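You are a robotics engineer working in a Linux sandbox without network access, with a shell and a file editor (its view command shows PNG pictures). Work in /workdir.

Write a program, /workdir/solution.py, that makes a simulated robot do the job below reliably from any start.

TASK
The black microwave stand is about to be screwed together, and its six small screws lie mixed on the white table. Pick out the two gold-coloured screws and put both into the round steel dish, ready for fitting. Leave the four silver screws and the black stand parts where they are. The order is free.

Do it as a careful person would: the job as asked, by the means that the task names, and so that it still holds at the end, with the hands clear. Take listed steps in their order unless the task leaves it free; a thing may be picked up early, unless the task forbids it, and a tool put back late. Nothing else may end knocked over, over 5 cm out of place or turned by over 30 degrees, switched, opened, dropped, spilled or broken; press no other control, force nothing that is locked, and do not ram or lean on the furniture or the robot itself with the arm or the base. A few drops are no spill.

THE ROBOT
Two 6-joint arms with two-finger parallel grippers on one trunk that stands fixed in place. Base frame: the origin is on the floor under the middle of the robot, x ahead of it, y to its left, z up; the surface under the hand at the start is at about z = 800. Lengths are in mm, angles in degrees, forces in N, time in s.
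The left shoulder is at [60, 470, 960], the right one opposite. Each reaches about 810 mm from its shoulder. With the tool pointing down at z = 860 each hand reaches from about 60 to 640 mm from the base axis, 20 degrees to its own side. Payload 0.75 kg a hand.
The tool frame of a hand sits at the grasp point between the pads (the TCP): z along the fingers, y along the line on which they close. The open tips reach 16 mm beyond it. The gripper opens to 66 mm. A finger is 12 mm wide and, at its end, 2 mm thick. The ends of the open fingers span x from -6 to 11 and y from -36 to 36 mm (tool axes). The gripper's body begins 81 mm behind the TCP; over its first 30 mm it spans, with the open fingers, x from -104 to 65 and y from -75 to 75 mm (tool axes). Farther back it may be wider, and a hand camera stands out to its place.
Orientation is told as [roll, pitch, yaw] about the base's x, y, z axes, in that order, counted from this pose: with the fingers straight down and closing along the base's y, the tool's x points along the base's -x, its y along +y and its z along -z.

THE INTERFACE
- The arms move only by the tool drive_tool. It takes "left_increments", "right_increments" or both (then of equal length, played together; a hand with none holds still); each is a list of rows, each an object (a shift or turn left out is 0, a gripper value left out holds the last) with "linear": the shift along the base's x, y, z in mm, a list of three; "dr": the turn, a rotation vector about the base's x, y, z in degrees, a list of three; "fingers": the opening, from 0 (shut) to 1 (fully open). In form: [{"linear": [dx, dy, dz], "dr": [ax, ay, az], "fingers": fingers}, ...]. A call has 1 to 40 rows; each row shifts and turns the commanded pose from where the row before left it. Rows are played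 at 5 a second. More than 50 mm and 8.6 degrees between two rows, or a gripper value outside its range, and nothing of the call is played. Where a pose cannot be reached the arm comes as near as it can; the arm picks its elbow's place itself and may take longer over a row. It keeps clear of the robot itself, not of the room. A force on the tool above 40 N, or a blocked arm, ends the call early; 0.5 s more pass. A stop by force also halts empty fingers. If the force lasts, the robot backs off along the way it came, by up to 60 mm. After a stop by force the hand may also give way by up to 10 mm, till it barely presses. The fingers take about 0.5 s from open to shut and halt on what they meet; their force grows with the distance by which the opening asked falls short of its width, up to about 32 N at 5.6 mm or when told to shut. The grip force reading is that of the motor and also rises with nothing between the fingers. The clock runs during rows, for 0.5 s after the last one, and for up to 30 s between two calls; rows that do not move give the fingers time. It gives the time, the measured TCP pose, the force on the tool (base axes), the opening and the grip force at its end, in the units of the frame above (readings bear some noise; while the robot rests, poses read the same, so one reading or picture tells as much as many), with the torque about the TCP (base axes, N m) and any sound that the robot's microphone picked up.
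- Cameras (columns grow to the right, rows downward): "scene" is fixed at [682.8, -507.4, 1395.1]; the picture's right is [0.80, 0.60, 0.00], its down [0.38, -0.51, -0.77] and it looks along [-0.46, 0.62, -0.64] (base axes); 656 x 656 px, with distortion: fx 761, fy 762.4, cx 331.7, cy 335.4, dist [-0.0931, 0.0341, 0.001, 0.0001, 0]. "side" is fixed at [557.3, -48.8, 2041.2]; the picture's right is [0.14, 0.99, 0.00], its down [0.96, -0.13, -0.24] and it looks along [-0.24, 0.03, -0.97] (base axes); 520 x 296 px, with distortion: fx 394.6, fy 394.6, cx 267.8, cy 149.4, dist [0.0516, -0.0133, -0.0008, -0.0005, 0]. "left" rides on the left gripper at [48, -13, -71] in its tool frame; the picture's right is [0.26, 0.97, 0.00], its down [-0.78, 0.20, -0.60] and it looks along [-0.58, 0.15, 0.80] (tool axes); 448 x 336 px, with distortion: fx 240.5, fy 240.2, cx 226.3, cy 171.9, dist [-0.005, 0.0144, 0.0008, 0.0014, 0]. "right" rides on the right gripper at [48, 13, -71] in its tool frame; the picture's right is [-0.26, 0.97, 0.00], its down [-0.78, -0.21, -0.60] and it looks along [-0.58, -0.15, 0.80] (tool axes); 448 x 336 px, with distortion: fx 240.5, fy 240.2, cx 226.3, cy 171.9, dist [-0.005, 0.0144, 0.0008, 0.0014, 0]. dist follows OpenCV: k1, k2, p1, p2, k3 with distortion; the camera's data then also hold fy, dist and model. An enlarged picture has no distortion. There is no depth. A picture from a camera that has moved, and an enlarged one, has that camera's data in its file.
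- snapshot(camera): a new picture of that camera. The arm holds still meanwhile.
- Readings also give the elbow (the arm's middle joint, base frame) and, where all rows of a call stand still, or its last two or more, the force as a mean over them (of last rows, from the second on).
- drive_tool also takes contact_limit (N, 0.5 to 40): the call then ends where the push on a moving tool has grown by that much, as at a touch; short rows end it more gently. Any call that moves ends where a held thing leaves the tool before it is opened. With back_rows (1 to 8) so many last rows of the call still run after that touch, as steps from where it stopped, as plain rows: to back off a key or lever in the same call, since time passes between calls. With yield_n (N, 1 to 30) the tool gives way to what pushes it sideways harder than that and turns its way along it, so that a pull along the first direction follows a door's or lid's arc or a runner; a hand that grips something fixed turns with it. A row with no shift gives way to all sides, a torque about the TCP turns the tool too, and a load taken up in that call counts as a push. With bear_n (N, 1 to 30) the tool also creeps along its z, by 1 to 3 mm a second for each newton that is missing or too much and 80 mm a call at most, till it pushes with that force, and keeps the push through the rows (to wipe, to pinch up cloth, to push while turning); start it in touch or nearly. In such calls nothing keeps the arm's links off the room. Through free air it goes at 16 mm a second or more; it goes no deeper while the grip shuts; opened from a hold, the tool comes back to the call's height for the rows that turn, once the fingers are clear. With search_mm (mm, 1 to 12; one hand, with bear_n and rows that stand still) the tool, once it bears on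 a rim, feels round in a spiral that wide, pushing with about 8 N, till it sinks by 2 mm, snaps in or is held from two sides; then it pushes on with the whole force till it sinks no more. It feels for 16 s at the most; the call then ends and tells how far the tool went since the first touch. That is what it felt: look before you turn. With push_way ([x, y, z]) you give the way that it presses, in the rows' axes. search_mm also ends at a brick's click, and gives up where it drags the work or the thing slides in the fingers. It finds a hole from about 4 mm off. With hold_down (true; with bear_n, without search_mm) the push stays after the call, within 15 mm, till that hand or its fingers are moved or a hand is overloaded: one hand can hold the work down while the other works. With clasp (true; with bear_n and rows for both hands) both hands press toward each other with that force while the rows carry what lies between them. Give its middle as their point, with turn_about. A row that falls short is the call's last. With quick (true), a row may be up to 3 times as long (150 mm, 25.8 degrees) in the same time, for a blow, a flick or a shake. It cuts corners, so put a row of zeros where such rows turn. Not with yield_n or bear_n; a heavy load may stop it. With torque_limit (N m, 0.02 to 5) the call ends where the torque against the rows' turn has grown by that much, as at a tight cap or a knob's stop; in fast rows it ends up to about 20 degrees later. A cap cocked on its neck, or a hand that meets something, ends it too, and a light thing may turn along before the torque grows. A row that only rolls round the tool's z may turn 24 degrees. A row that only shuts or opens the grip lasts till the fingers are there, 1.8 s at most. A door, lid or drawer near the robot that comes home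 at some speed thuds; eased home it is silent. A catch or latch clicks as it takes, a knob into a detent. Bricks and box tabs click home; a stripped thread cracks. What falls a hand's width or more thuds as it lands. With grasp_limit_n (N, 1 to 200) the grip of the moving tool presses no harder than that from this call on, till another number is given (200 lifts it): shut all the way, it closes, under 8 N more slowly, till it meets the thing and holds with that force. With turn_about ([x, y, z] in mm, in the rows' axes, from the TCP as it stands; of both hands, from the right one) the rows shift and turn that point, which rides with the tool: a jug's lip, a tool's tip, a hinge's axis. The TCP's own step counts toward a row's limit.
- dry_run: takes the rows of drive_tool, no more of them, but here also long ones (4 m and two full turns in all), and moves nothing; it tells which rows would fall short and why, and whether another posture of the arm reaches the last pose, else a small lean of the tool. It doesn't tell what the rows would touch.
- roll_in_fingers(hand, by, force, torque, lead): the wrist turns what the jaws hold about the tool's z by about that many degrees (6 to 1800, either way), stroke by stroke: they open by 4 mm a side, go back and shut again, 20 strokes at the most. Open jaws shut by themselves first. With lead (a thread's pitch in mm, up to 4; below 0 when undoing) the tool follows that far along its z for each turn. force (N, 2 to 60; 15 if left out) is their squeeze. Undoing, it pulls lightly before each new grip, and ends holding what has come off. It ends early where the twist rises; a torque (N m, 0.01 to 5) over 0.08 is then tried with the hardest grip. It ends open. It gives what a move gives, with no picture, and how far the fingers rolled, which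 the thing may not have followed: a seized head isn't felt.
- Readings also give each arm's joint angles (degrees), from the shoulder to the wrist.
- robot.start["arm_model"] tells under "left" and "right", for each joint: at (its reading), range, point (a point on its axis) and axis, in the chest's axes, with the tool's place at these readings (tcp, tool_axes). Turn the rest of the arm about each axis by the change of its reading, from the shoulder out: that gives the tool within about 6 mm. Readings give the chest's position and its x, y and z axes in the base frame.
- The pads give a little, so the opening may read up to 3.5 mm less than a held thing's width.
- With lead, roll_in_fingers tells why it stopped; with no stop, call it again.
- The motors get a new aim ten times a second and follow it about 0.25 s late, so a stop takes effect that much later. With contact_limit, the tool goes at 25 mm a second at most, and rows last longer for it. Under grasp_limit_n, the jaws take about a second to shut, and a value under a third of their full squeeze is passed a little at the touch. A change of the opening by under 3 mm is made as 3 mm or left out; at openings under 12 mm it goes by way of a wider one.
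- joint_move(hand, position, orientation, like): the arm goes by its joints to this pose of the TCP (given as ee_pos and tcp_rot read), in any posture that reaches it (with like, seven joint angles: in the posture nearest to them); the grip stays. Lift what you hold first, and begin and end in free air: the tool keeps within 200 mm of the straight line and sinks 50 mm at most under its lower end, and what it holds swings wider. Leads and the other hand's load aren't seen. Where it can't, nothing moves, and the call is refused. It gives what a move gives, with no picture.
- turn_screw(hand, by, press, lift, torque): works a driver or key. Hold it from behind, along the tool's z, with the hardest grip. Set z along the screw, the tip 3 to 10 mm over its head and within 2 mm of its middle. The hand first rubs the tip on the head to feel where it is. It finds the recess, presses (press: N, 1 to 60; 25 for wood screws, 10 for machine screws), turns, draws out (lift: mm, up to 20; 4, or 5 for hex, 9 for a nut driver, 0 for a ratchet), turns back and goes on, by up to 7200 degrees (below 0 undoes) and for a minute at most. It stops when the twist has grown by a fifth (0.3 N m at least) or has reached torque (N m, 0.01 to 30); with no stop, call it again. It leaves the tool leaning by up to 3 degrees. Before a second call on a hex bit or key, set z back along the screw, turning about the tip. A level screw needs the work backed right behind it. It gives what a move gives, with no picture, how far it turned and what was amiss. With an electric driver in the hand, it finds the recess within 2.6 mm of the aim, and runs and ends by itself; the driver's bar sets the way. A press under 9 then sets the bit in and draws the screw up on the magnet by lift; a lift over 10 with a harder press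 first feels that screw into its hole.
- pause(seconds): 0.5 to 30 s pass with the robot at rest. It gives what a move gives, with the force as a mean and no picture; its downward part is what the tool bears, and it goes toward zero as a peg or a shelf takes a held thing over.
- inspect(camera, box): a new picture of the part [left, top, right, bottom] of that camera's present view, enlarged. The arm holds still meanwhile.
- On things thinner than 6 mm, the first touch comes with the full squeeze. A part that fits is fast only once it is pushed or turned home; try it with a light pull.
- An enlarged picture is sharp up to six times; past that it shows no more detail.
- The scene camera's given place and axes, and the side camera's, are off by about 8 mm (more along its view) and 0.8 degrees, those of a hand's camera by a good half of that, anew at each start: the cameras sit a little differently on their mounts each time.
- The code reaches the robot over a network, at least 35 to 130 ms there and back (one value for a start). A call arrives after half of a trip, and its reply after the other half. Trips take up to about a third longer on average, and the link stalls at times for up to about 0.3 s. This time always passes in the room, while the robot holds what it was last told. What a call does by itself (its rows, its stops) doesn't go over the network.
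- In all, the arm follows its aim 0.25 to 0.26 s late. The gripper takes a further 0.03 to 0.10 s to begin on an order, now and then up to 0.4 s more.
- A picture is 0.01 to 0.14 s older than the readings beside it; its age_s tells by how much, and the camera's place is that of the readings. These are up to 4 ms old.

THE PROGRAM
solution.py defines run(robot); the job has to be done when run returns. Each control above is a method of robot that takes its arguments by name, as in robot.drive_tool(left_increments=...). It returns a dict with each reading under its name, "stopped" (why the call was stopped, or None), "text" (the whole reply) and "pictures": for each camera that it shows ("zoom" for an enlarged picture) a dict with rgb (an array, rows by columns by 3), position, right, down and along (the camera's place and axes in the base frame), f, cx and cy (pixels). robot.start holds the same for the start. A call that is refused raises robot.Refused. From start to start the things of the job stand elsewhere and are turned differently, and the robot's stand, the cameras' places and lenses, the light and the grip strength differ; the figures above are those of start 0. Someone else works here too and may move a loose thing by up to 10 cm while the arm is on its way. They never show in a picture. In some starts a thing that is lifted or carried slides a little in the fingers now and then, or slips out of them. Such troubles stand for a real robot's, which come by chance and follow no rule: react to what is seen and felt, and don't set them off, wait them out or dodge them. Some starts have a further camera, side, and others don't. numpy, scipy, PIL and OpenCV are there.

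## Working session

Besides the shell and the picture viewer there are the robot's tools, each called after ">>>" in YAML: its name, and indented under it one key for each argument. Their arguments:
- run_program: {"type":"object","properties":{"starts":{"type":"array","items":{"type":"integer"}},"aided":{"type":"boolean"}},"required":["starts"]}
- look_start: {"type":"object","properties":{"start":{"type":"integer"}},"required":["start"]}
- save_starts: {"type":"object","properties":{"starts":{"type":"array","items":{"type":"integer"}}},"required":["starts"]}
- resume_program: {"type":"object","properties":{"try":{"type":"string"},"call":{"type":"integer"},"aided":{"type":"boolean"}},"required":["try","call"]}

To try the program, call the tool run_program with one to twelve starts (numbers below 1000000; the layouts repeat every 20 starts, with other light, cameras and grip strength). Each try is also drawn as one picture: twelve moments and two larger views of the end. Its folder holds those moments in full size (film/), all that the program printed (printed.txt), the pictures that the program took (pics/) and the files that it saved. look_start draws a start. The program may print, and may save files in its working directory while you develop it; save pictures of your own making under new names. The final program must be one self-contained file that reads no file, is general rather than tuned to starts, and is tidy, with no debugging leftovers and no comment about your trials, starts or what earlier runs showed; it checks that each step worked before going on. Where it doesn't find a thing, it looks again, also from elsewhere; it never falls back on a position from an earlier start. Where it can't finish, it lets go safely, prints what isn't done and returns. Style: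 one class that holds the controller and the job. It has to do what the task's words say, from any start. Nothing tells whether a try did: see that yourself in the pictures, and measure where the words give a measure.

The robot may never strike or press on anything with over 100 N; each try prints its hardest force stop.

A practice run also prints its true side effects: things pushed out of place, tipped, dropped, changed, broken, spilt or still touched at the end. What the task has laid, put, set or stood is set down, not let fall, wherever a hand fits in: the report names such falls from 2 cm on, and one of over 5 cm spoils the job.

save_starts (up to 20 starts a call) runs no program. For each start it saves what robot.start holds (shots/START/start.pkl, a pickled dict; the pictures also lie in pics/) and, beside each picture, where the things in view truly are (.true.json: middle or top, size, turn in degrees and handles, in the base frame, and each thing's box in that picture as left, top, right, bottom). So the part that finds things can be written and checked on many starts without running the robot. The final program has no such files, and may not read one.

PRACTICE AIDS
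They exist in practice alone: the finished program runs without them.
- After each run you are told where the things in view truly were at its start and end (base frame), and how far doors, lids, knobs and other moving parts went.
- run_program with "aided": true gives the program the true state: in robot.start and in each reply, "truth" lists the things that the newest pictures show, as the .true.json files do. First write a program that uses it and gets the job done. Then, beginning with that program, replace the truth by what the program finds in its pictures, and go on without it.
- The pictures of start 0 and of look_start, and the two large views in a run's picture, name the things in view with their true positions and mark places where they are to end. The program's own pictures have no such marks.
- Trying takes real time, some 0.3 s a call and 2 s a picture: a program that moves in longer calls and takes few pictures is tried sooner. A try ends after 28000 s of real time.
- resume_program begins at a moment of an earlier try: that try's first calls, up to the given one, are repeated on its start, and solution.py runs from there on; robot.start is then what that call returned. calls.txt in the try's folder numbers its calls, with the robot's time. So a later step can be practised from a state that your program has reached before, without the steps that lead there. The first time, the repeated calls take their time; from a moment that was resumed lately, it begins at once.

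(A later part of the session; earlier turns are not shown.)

View /workdir/dev/m0.png

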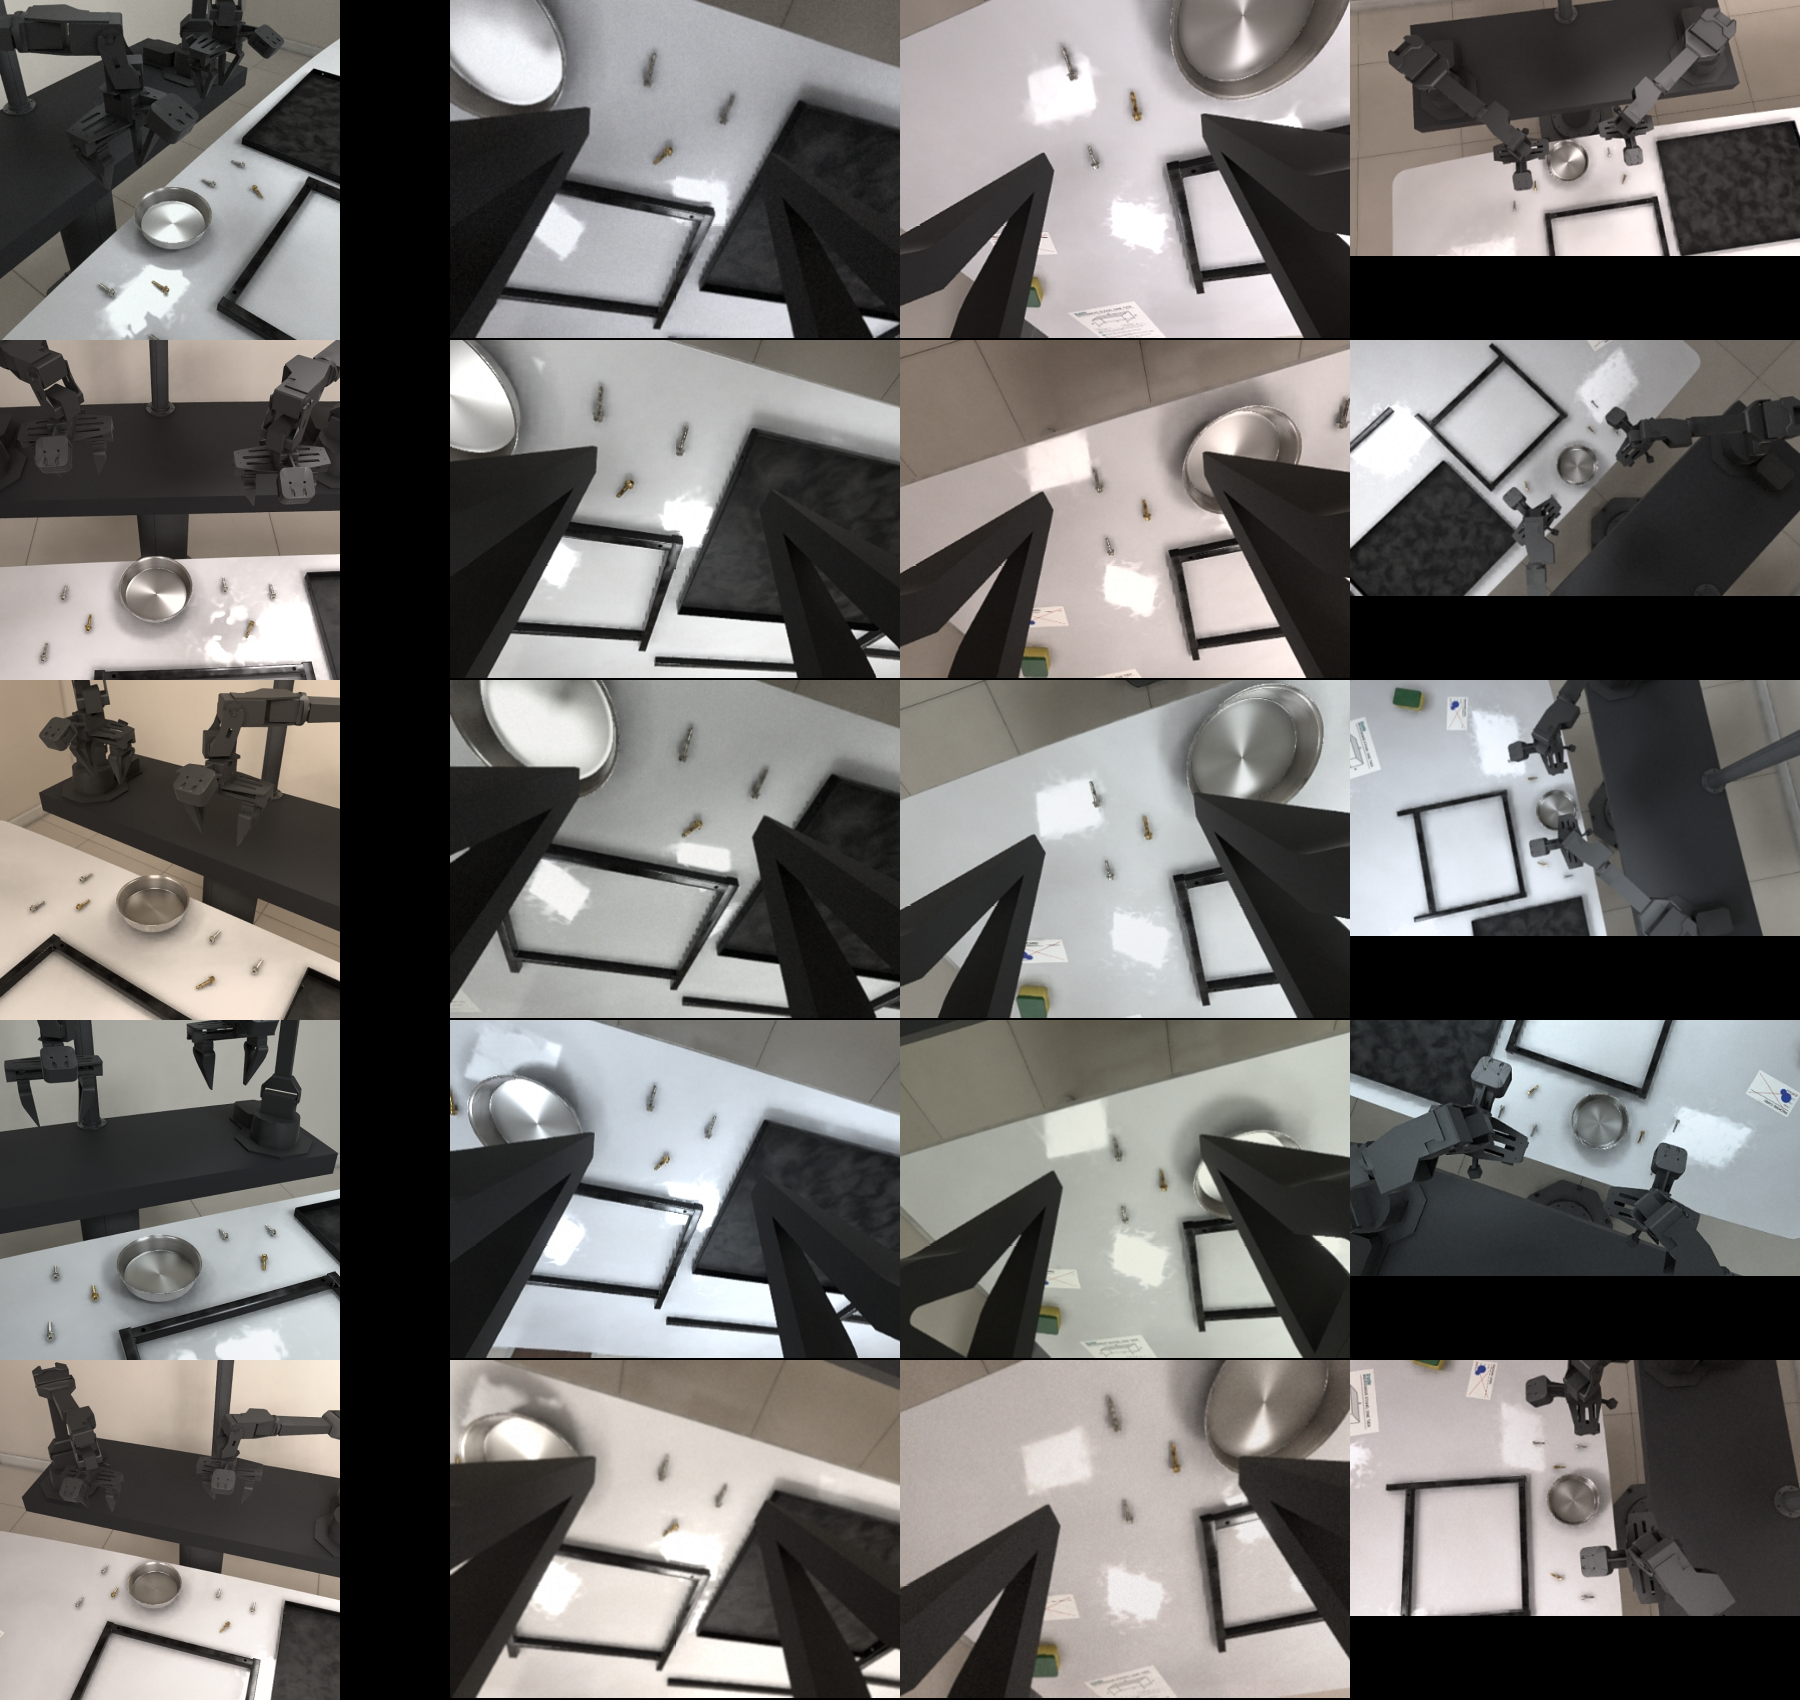

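View /workdir/dev/m1.png

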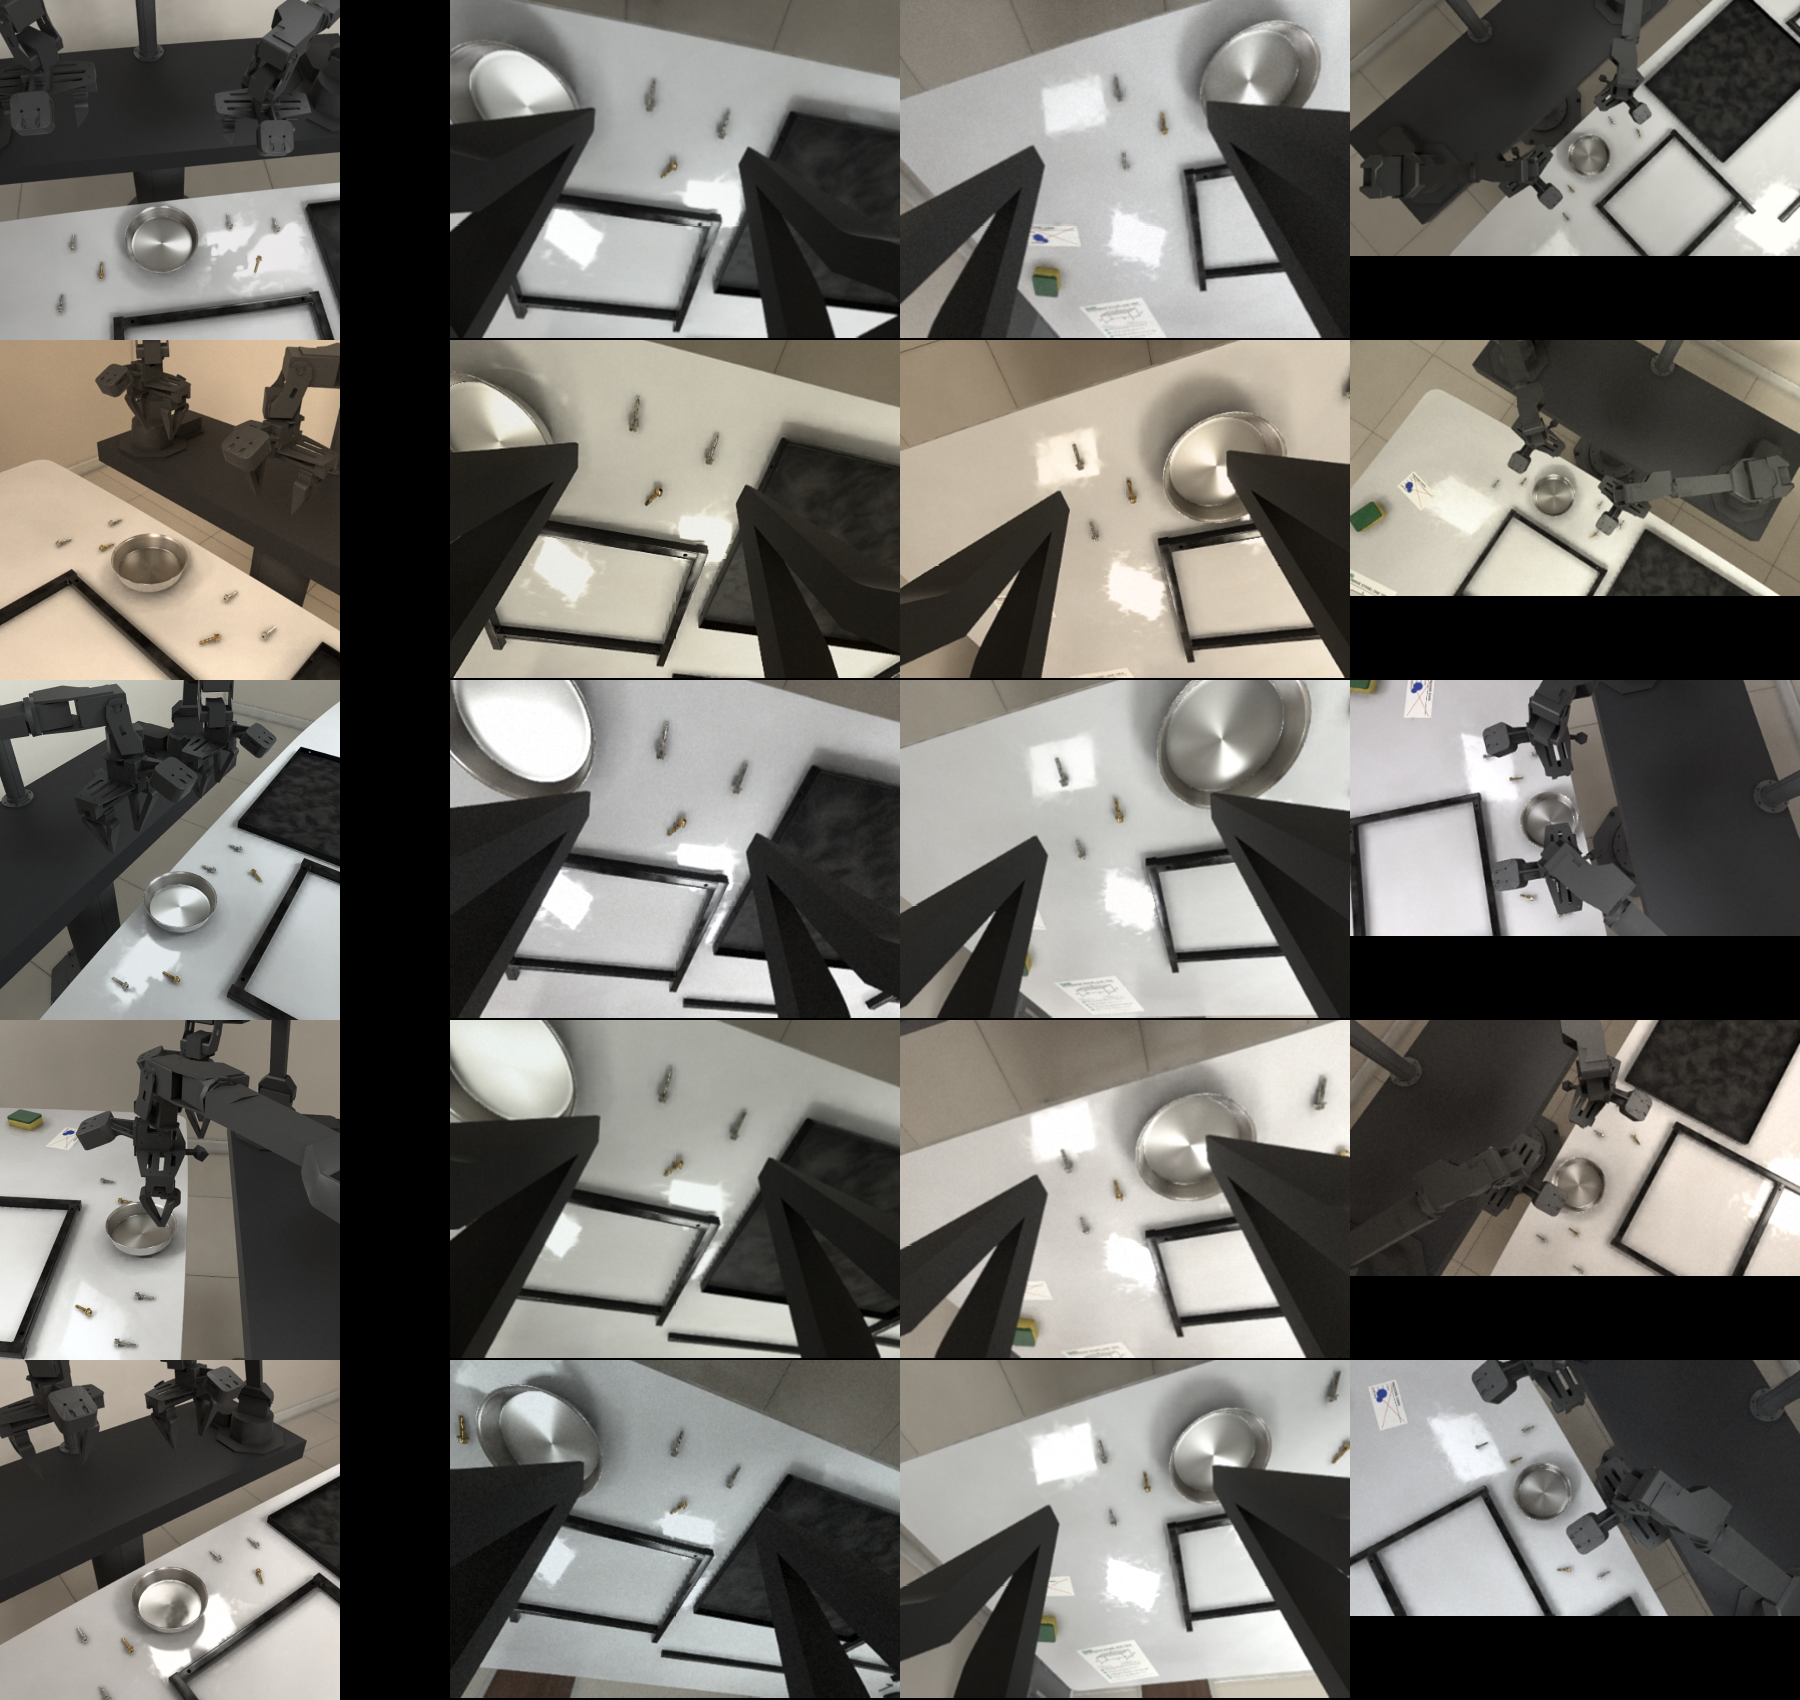

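View /workdir/dev/m2.png

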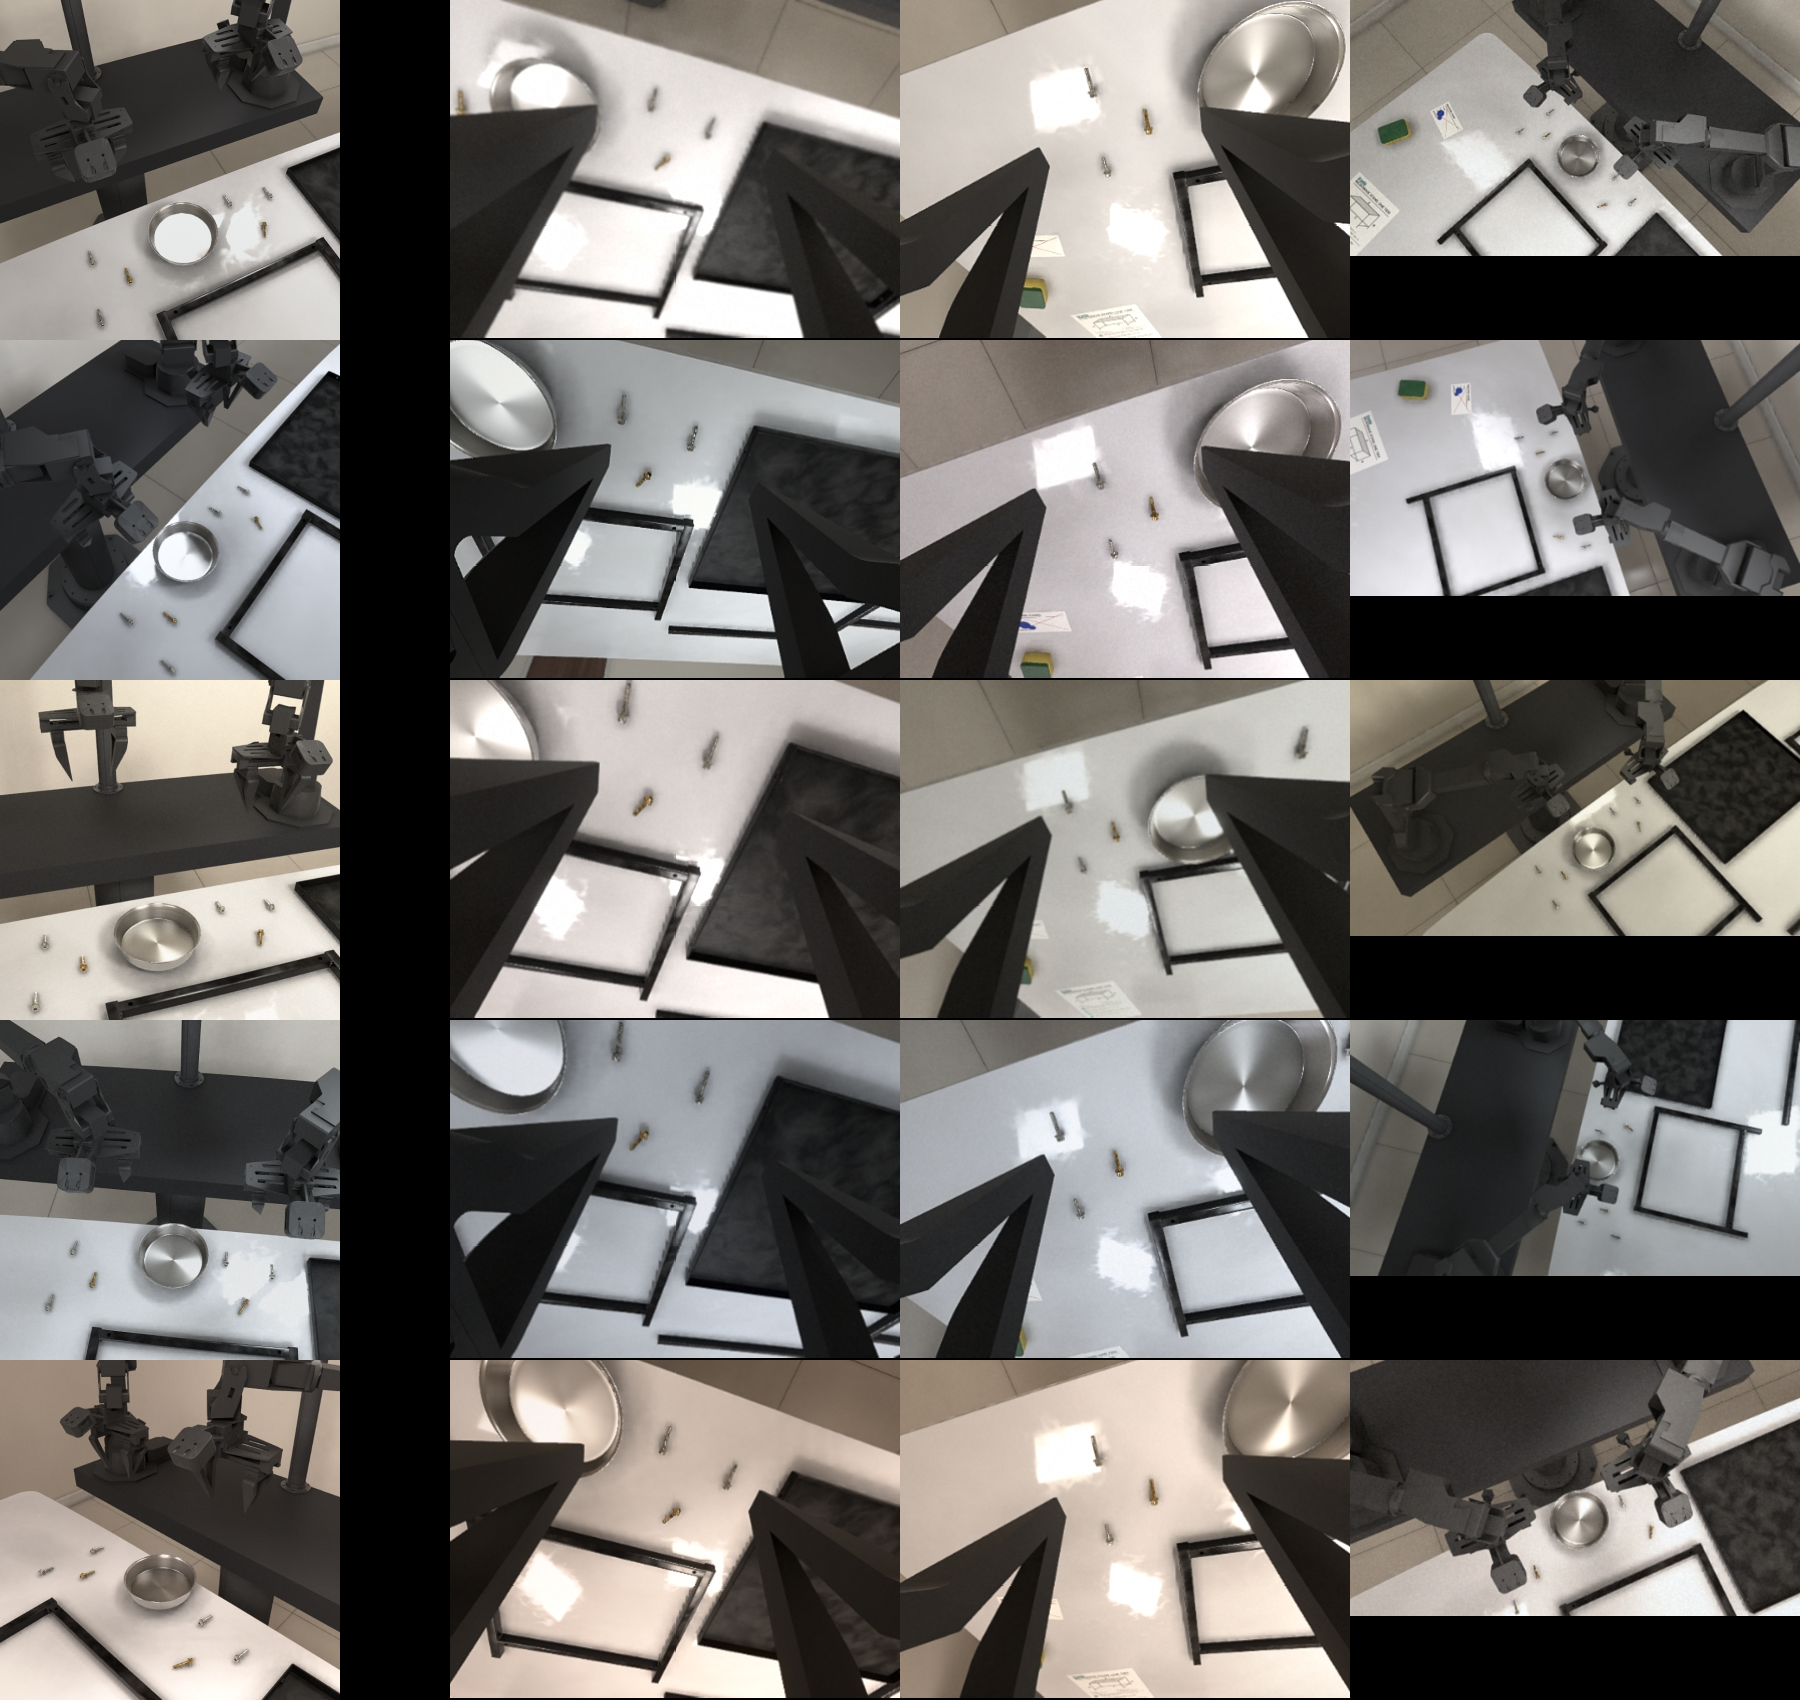

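```bash
cd /workdir; cat > solution.py <<'E'
import numpy as np, pickle
def run(robot):
    log=[]
    h='right'
    def show(tag,r):
        log.append((tag,r))
        print(tag,r.get('time_s'),r.get(h+'_ee_pos'),r.get(h+'_tcp_rot'),r.get(h+'_contact_force'),r.get(h+'_grip_width'),r.get(h+'_gripper_force'),r['stopped'],list(r.get('pictures',{})))
        return r
    def mv(d,n=1,hold=0,f=None,**k):
        rows=[{'linear':[float(x)/n for x in d]} for _ in range(n)]+[{} for _ in range(hold)]
        if f is not None: rows[0]['fingers']=f
        return show(f'mv {d} {f} {k}',robot.drive_tool(**{h+'_increments':rows},**k))
    r=show('start',robot.start)
    print(r['truth'])
    p=np.array(r[h+'_ee_pos'])
    r=mv(np.array([440,-200,930])-p,4)
    print(r['text'])
    r=show('snap',robot.snapshot(camera=h)); print(r['text'])
    r=show('insp',robot.inspect(camera=h,box=[112,84,336,252])); print(r['text'], {k:v for k,v in r['pictures']['zoom'].items() if k!='rgb'})
    r=show('pause',robot.pause(seconds=1))
    for f in (0.5,0.0,0.5):
        r=mv([0,0,0],1,f=f)
        r=show('snap',robot.snapshot(camera=h))
    r=mv([0,0,-60],3,2)
    r=show('snap',robot.snapshot(camera=h))
    r=mv([0,0,-25],3,2)
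    r=show('snap',robot.snapshot(camera=h))
    r=show('insp',robot.inspect(camera=h,box=[112,34,336,202]))
    for d in ([2,0,0],[2,0,0],[2,0,0],[-2,0,0],[-2,0,0],[-2,0,0],[0,2,0],[0,2,0],[0,2,0],[0,-2,0],[0,-2,0],[0,-2,0]):
        mv(d,1,2)
    for i in range(14):
        r=mv([0,0,-3],1,2)
    r=show('snap',robot.snapshot(camera=h))
    r=show('snap',robot.snapshot(camera='scene'))
    r=show('insp',robot.inspect(camera='scene',box=[250,490,370,610]))
    for i in range(8):
        r=mv([0,0,3],1,2)
    r=mv([0,0,-30],6,contact_limit=4)
    print(r['text'])
    r=mv([0,0,0],1,2)
    r=mv([0,0,0],1,f=0.0)
    r=mv([0,0,60],3,2)
    r=show('snap',robot.snapshot(camera=h))
    pickle.dump(log,open('log.pkl','wb'))
E
```

```text
(no output)
```

>>> run_program:
  starts: [0]
  aided: true

```text
start 0: the program ran to its end; ended at 56 s after 57 calls; force stops 0; side effects: screw is still touched; picture: runs/002_start0/film.png
truly, at the start (base frame, mm): screw middle [440.0, -200.0, 805.0], turned 90.0 degrees; steel parts dish middle [374.0, -73.0, 821.0], turned -65.0 degrees; screw middle [465.0, 119.0, 805.0], turned -116.0 degrees; screw middle [360.0, 80.0, 805.0], turned 90.0 degrees; screw middle [370.0, -260.0, 805.0], turned 90.0 degrees; screw middle [380.0, 180.0, 805.0], turned 90.0 degrees; screw middle [500.0, -280.0, 805.0], turned 90.0 degrees
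truly, at the end (base frame, mm): screw middle [437.0, -202.0, 851.0], turned 92.0 degrees; steel parts dish middle [374.0, -73.0, 821.0], turned -65.0 degrees; screw middle [465.0, 119.0, 805.0], turned -116.0 degrees; screw middle [370.0, -260.0, 805.0], turned 90.0 degrees; screw middle [500.0, -280.0, 805.0], turned 90.0 degrees; screw middle [360.0, 80.0, 805.0], turned 90.0 degrees; screw middle [380.0, 180.0, 805.0], turned 90.0 degrees; leg frame middle [740.0, 24.0, 809.0], turned 90.0 degrees; spoilt card middle [670.0, -500.0, 801.0], its own corners [[694.0, -570.0, 800.0], [720.0, -446.0, 800.0], [646.0, -430.0, 800.0], [620.0, -554.0, 801.0]], 100% lying open

snap None None None None None None None ['right']
snap None None None None None None None ['scene']
insp None None None None None None None ['zoom']
mv [0, 0, 3] None {} 42.6 [438.2, -200.3, 817.1] [0.2, -0.3, 0.3] [-6.6, -4.5, 16.7] 32.1 0.1 None []
mv [0, 0, 3] None {} 43.8 [438.1, -200.5, 817.2] [0.2, -0.2, 0.3] [-6.7, -4.0, 9.6] 32.5 0.0 None []
mv [0, 0, 3] None {} 45.0 [438.0, -200.7, 817.3] [0.2, -0.2, 0.3] [-5.4, -3.8, 4.9] 33.0 0.1 None []
mv [0, 0, 3] None {} 46.1 [437.7, -200.9, 817.4] [0.1, 0.0, 0.1] [-8.4, -6.3, 2.0] 33.0 0.0 None []
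mv [0, 0, 3] None {} 47.3 [437.1, -201.6, 817.1] [-0.2, 0.2, 0.0] [-6.6, -5.9, 1.0] 33.0 0.1 None []
mv [0, 0, 3] None {} 48.5 [435.6, -202.7, 817.4] [-0.4, 0.6, 0.0] [-2.5, -2.2, -2.1] 33.0 0.1 None []
mv [0, 0, 3] None {} 49.7 [434.6, -203.4, 817.5] [-0.7, 0.9, 0.0] [-7.5, -5.1, -3.4] 33.0 0.0 None []
mv [0, 0, 3] None {} 50.9 [433.5, -203.9, 818.1] [-0.9, 1.2, 0.0] [-5.9, -4.8, -4.5] 33.0 0.1 None []
mv [0, 0, -30] None {'contact_limit': 4} 52.4 [436.4, -202.1, 817.5] [-0.4, 0.5, 0.0] [-6.0, -4.4, -1.2] 33.0 0.1 stopped in row 4 (right hand): the force on the tool changed by as much as was asked; the commanded pose now lies on the row's line, as far along as the tool got []
time_s: 52.4
left_ee_pos: [339.8, 102.6, 1027.5]
left_tcp_rot: [0.4, 0.2, 0.0]
left_contact_force: [0.1, -0.8, 0.7]
left_moment: [0.06, 0.03, -0.03]
left_grip_width: 66.0
left_gripper_force: 0.0
left_joint angles: [52.7, 21.2, 0.0, 67.1, 0.0, 92.2, 52.7]
left_elbow: [158.9, 339.9, 1217.9]
right_ee_pos: [436.4, -202.1, 817.5]
right_tcp_rot: [-0.4, 0.5, 0.0]
right_contact_force: [-6.0, -4.4, -1.2]
right_moment: [0.25, -0.39, -0.01]
right_grip_width: 33.0
right_gripper_force: 0.1
right_joint angles: [35.4, 32.7, 0.0, 90.2, 0.0, 57.8, 35.4]
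right_elbow: [233.0, -347.0, 1180.0]
right joints allow a turn about the tool's z of: [140.0, -210.0]
chest position: [-0.1, 0.1, 960.1]
chest axes: [[1.0, 0.0, 0.0], [0.0, 1.0, 0.0], [0.0, 0.0, 1.0]]
stopped in row 4 (right hand): the force on the tool changed by as much as was asked; the commanded pose now lies on the row's line, as far along as the tool got
mv [0, 0, 0] None {} 53.5 [436.5, -202.1, 817.6] [-0.4, 0.5, 0.0] [-3.2, -1.4, -0.2] 33.0 0.1 None []
mv [0, 0, 0] 0.0 {} 54.7 [435.6, -202.9, 817.9] [-0.6, 0.8, 0.0] [-5.2, -2.1, 0.8] 4.4 32.4 None []
mv [0, 0, 60] None {} 56.3 [433.3, -204.6, 863.6] [-1.5, 2.0, 0.0] [-0.5, 0.3, -8.7] 4.4 31.7 None []
snap None None None None None None None ['right']
```

```bash
cd /workdir/runs/002_start0; ls . pics film; grep -v "^left_\|^chest" printed.txt | cut -c1-330 | head -80; head -5 calls.txt
```

```text
.:
calls.txt
film
film.png
log.pkl
pics
printed.txt
solution.py

film:
00_0s.png
01_5s.png
02_12s.png
03_17s.png
04_23s.png
05_29s.png
06_35s.png
07_41s.png
08_41s.png
09_47s.png
10_52s.png
11_56s.png

pics:
000_left.json
000_left.png
000_right.json
000_right.png
000_scene.json
000_scene.png
000_side.json
000_side.png
002_right.json
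002_right.png
003_zoom.json
003_zoom.png
006_right.json
006_right.png
009_right.json
009_right.png
011_right.json
011_right.png
013_right.json
013_right.png
015_right.json
015_right.png
016_zoom.json
016_zoom.png
049_right.json
049_right.png
050_scene.json
050_scene.png
051_zoom.json
051_zoom.png
066_right.json
066_right.png
start 0.0 [370.8, -193.8, 1027.9] [-0.5, 0.5, 0.1] [0.7, 0.1, 0.0] 66.0 0.0 None ['scene', 'right', 'left', 'side']
[{'name': 'screw', 'centre': [440.0, -200.0, 805.0], 'size': [14.0, 14.0, 36.0], 'yaw': 90.0, 'tilt': 82, 'foot_top_z': [794.0, 816.0]}, {'name': 'steel parts dish', 'centre': [374.0, -73.0, 821.0], 'size': [150.0, 146.0, 42.0], 'yaw': -65.0, 'tilt': 0, 'foot_top_z': [800.0, 842.0]}, {'name': 'screw', 'centre': [465.0, 119.0, 80
mv [ 69.2  -6.2 -97.9] None {} 1.6 [438.1, -199.6, 932.4] [-0.4, 0.5, 0.0] [-7.8, -4.1, 1.3] 66.0 0.1 None []
time_s: 1.6
right_ee_pos: [438.1, -199.6, 932.4]
right_tcp_rot: [-0.4, 0.5, 0.0]
right_contact_force: [-7.8, -4.1, 1.3]
right_moment: [-0.24, 0.29, -0.05]
right_grip_width: 66.0
right_gripper_force: 0.1
right_joint angles: [35.6, 24.2, 0.0, 80.7, 0.0, 75.8, 35.5]
right_elbow: [204.1, -367.0, 1208.9]
right joints allow a turn about the tool's z of: [140.0, -210.0]
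snap None None None None None None None ['right']
taken
insp None None None None None None None ['zoom']
1.98 times; it has an f, cx and cy of its own {'position': array([ 391.7, -186.5, 1004.2]), 'right': array([ 0.2551,  0.9669, -0.0073]), 'down': array([ 0.7804, -0.2014,  0.592 ]), 'along': array([ 0.571 , -0.1567, -0.8059]), 'f': 475.0, 'cx': 228.9, 'cy': 174.2, 'age_s': 0.122}
pause 3.3 [438.9, -199.1, 932.5] [-0.3, 0.3, 0.0] [-6.6, -4.1, 0.1] 66.0 0.0 None []
mv [0, 0, 0] 0.5 {} 4.3 [439.0, -199.1, 932.5] [-0.3, 0.3, 0.0] [-6.7, -4.5, 0.4] 33.0 0.1 None []
snap None None None None None None None ['right']
mv [0, 0, 0] 0.0 {} 5.4 [439.2, -199.1, 932.5] [-0.2, 0.3, 0.0] [-6.0, -4.2, 0.5] 0.0 24.5 None []
snap None None None None None None None ['right']
mv [0, 0, 0] 0.5 {} 6.8 [439.3, -199.1, 932.3] [-0.2, 0.3, 0.0] [5.3, 4.5, 2.5] 33.0 0.1 None []
snap None None None None None None None ['right']
mv [0, 0, -60] None {} 8.5 [438.0, -200.0, 877.1] [0.1, -0.2, 0.0] [1.6, 1.8, 6.3] 33.0 0.0 None []
snap None None None None None None None ['right']
mv [0, 0, -25] None {} 10.2 [438.1, -199.7, 850.7] [0.1, -0.2, 0.0] [1.5, 1.5, 6.0] 33.0 0.1 None []
snap None None None None None None None ['right']
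insp None None None None None None None ['zoom']
mv [2, 0, 0] None {} 11.5 [438.2, -200.4, 849.6] [0.0, -0.1, -0.1] [-3.5, -1.7, 3.9] 33.0 0.0 None []
mv [2, 0, 0] None {} 12.7 [439.5, -201.7, 847.8] [-0.1, 0.1, 0.0] [-14.8, -9.7, 0.3] 33.0 0.0 None []
mv [2, 0, 0] None {} 13.9 [441.8, -201.8, 847.6] [-0.1, 0.1, 0.0] [-13.8, -9.3, 0.6] 33.0 0.0 None []
mv [-2, 0, 0] None {} 15.1 [441.9, -201.7, 847.6] [-0.1, 0.1, 0.0] [-4.6, -4.2, 2.1] 33.0 0.2 None []
mv [-2, 0, 0] None {} 16.3 [440.4, -201.6, 846.5] [-0.2, 0.2, 0.1] [7.0, 4.4, 3.2] 33.0 0.1 None []
mv [-2, 0, 0] None {} 17.5 [438.3, -201.8, 844.5] [-0.3, 0.4, 0.1] [7.5, 3.9, 2.9] 33.0 0.1 None []
mv [0, 2, 0] None {} 18.6 [437.8, -201.2, 844.2] [-0.3, 0.4, 0.1] [-0.7, -1.4, 1.1] 33.0 0.0 None []
mv [0, 2, 0] None {} 19.8 [437.3, -199.3, 844.8] [-0.3, 0.4, 0.0] [-12.0, -9.0, -0.7] 33.0 0.0 None []
mv [0, 2, 0] None {} 21.0 [437.4, -197.4, 846.2] [-0.2, 0.2, 0.0] [-11.1, -9.5, 0.3] 33.0 0.2 None []
mv [0, -2, 0] None {} 22.2 [437.5, -197.3, 846.2] [-0.2, 0.2, 0.0] [-6.6, -4.8, -0.3] 33.0 0.1 None []
mv [0, -2, 0] None {} 23.4 [437.8, -198.2, 846.0] [-0.2, 0.3, -0.1] [4.6, 4.7, 1.7] 33.0 0.1 None []
mv [0, -2, 0] None {} 24.6 [436.7, -200.8, 843.8] [-0.4, 0.5, -0.1] [7.4, 6.2, 2.0] 33.0 0.0 None []
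mv [0, 0, -3] None {} 25.7 [437.5, -200.7, 843.0] [-0.2, 0.3, -0.1] [5.8, 5.7, 3.3] 33.0 0.0 None []
mv [0, 0, -3] None {} 26.9 [438.1, -200.1, 842.7] [0.0, 0.0, -0.1] [2.6, 3.1, 3.5] 33.0 0.0 None []
mv [0, 0, -3] None {} 28.1 [438.7, -199.7, 842.6] [0.1, -0.1, -0.1] [1.7, 3.2, 5.5] 33.0 0.0 None []
mv [0, 0, -3] None {} 29.3 [439.0, -199.6, 839.7] [0.1, -0.2, -0.1] [1.6, 2.7, 5.2] 33.0 0.1 None []
mv [0, 0, -3] None {} 30.4 [438.9, -199.8, 836.7] [0.1, -0.2, -0.1] [2.0, 2.5, 5.6] 33.0 0.0 None []
mv [0, 0, -3] None {} 31.6 [439.3, -199.9, 834.0] [0.2, -0.2, -0.1] [1.9, 1.6, 5.7] 33.0 0.1 None []
mv [0, 0, -3] None {} 32.8 [438.2, -200.4, 830.5] [0.1, -0.2, -0.1] [2.4, 1.3, 5.2] 33.0 0.0 None []
mv [0, 0, -3] None {} 34.0 [438.2, -200.5, 826.9] [0.1, -0.1, -0.1] [-0.8, 1.2, 5.9] 33.0 0.1 None []
mv [0, 0, -3] None {} 35.2 [438.4, -200.4, 824.4] [0.2, -0.2, -0.1] [2.2, 2.5, 5.1] 33.0 0.0 None []
mv [0, 0, -3] None {} 36.4 [438.2, -200.6, 820.5] [0.2, -0.2, -0.1] [2.6, 1.9, 6.4] 33.0 0.0 None []
mv [0, 0, -3] None {} 37.6 [438.1, -200.6, 817.9] [0.1, -0.2, -0.1] [2.8, 1.3, 6.1] 33.0 0.0 None []
mv [0, 0, -3] None {} 38.8 [437.9, -200.7, 817.3] [0.1, -0.2, 0.0] [-2.4, -0.4, 9.4] 32.8 0.1 None []
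mv [0, 0, -3] None {} 40.0 [438.0, -200.5, 817.2] [0.2, -0.2, 0.1] [-1.4, -1.4, 15.1] 32.5 0.0 None []
mv [0, 0, -3] None {} 41.1 [438.2, -200.3, 817.1] [0.2, -0.3, 0.3] [-3.6, -3.6, 19.6] 32.1 0.0 None []
snap None None None None None None None ['right']
snap None None None None None None None ['scene']
insp None None None None None None None ['zoom']
mv [0, 0, 3] None {} 42.6 [438.2, -200.3, 817.1] [0.2, -0.3, 0.3] [-6.6, -4.5, 16.7] 32.1 0.1 None []
mv [0, 0, 3] None {} 43.8 [438.1, -200.5, 817.2] [0.2, -0.2, 0.3] [-6.7, -4.0, 9.6] 32.5 0.0 None []
mv [0, 0, 3] None {} 45.0 [438.0, -200.7, 817.3] [0.2, -0.2, 0.3] [-5.4, -3.8, 4.9] 33.0 0.1 None []
mv [0, 0, 3] None {} 46.1 [437.7, -200.9, 817.4] [0.1, 0.0, 0.1] [-8.4, -6.3, 2.0] 33.0 0.0 None []
mv [0, 0, 3] None {} 47.3 [437.1, -201.6, 817.1] [-0.2, 0.2, 0.0] [-6.6, -5.9, 1.0] 33.0 0.1 None []
mv [0, 0, 3] None {} 48.5 [435.6, -202.7, 817.4] [-0.4, 0.6, 0.0] [-2.5, -2.2, -2.1] 33.0 0.1 None []
mv [0, 0, 3] None {} 49.7 [434.6, -203.4, 817.5] [-0.7, 0.9, 0.0] [-7.5, -5.1, -3.4] 33.0 0.0 None []
mv [0, 0, 3] None {} 50.9 [433.5, -203.9, 818.1] [-0.9, 1.2, 0.0] [-5.9, -4.8, -4.5] 33.0 0.1 None []
mv [0, 0, -30] None {'contact_limit': 4} 52.4 [436.4, -202.1, 817.5] [-0.4, 0.5, 0.0] [-6.0, -4.4, -1.2] 33.0 0.1 stopped in row 4 (right hand): the force on the tool changed by as much as was asked; the commanded pose now lies on the row's line, as far along as the tool got []
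time_s: 52.4
right_ee_pos: [436.4, -202.1, 817.5]
right_tcp_rot: [-0.4, 0.5, 0.0]
right_contact_force: [-6.0, -4.4, -1.2]
right_moment: [0.25, -0.39, -0.01]
right_grip_width: 33.0
right_gripper_force: 0.1
right_joint angles: [35.4, 32.7, 0.0, 90.2, 0.0, 57.8, 35.4]
right_elbow: [233.0, -347.0, 1180.0]
right joints allow a turn about the tool's z of: [140.0, -210.0]
stopped in row 4 (right hand): the force on the tool changed by as much as was asked; the commanded pose now lies on the row's line, as far along as the tool got
mv [0, 0, 0] None {} 53.5 [436.5, -202.1, 817.6] [-0.4, 0.5, 0.0] [-3.2, -1.4, -0.2] 33.0 0.1 None []
mv [0, 0, 0] 0.0 {} 54.7 [435.6, -202.9, 817.9] [-0.6, 0.8, 0.0] [-5.2, -2.1, 0.8] 4.4 32.4 None []
1 1.6 s drive_tool
2 1.6 s snapshot
3 1.7 s inspect
4 3.3 s pause
5 4.3 s drive_tool
```

View /workdir/runs/002_start0/film.png

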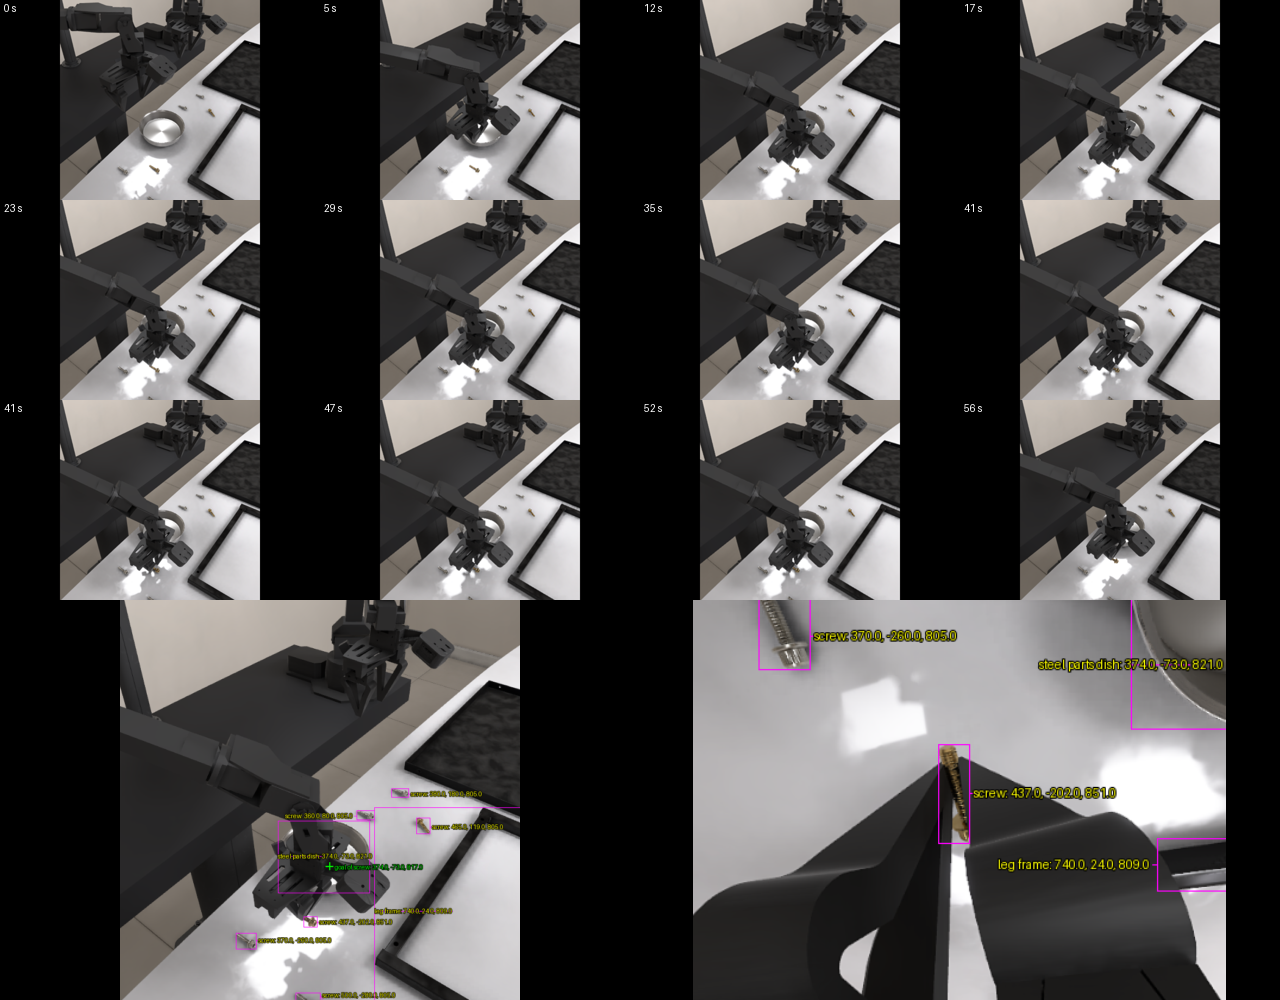

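```bash
cd /workdir; cat > dev/mont.py <<'E'
import sys,cv2,numpy as np,os
def mont(files,out,cols=4,W=448,H=336):
    ims=[]
    for f in files:
        if isinstance(f,str): im=cv2.imread(f); lab=os.path.basename(f)
        else: im,lab=f
        h,w=im.shape[:2]; sc=min(W/w,H/h)
        im=cv2.resize(im,None,fx=sc,fy=sc,interpolation=cv2.INTER_AREA if sc<1 else cv2.INTER_CUBIC)
        o=np.zeros((H,W,3),np.uint8); o[:im.shape[0],:im.shape[1]]=im[:H,:W]
        cv2.putText(o,lab,(4,H-6),0,0.45,(0,255,255),1); ims.append(o)
    while len(ims)%cols: ims.append(np.zeros((H,W,3),np.uint8))
    cv2.imwrite(out,np.vstack([np.hstack(ims[i:i+cols]) for i in range(0,len(ims),cols)]))
if __name__=='__main__': mont(sys.argv[2:],sys.argv[1])
E
cd runs/002_start0/pics; python3 /workdir/dev/mont.py /workdir/dev/a.png 002_right.png 003_zoom.png 006_right.png 009_right.png 013_right.png 015_right.png 016_zoom.png 049_right.png 051_zoom.png 066_right.png 050_scene.png
```

```text
(no output)
```

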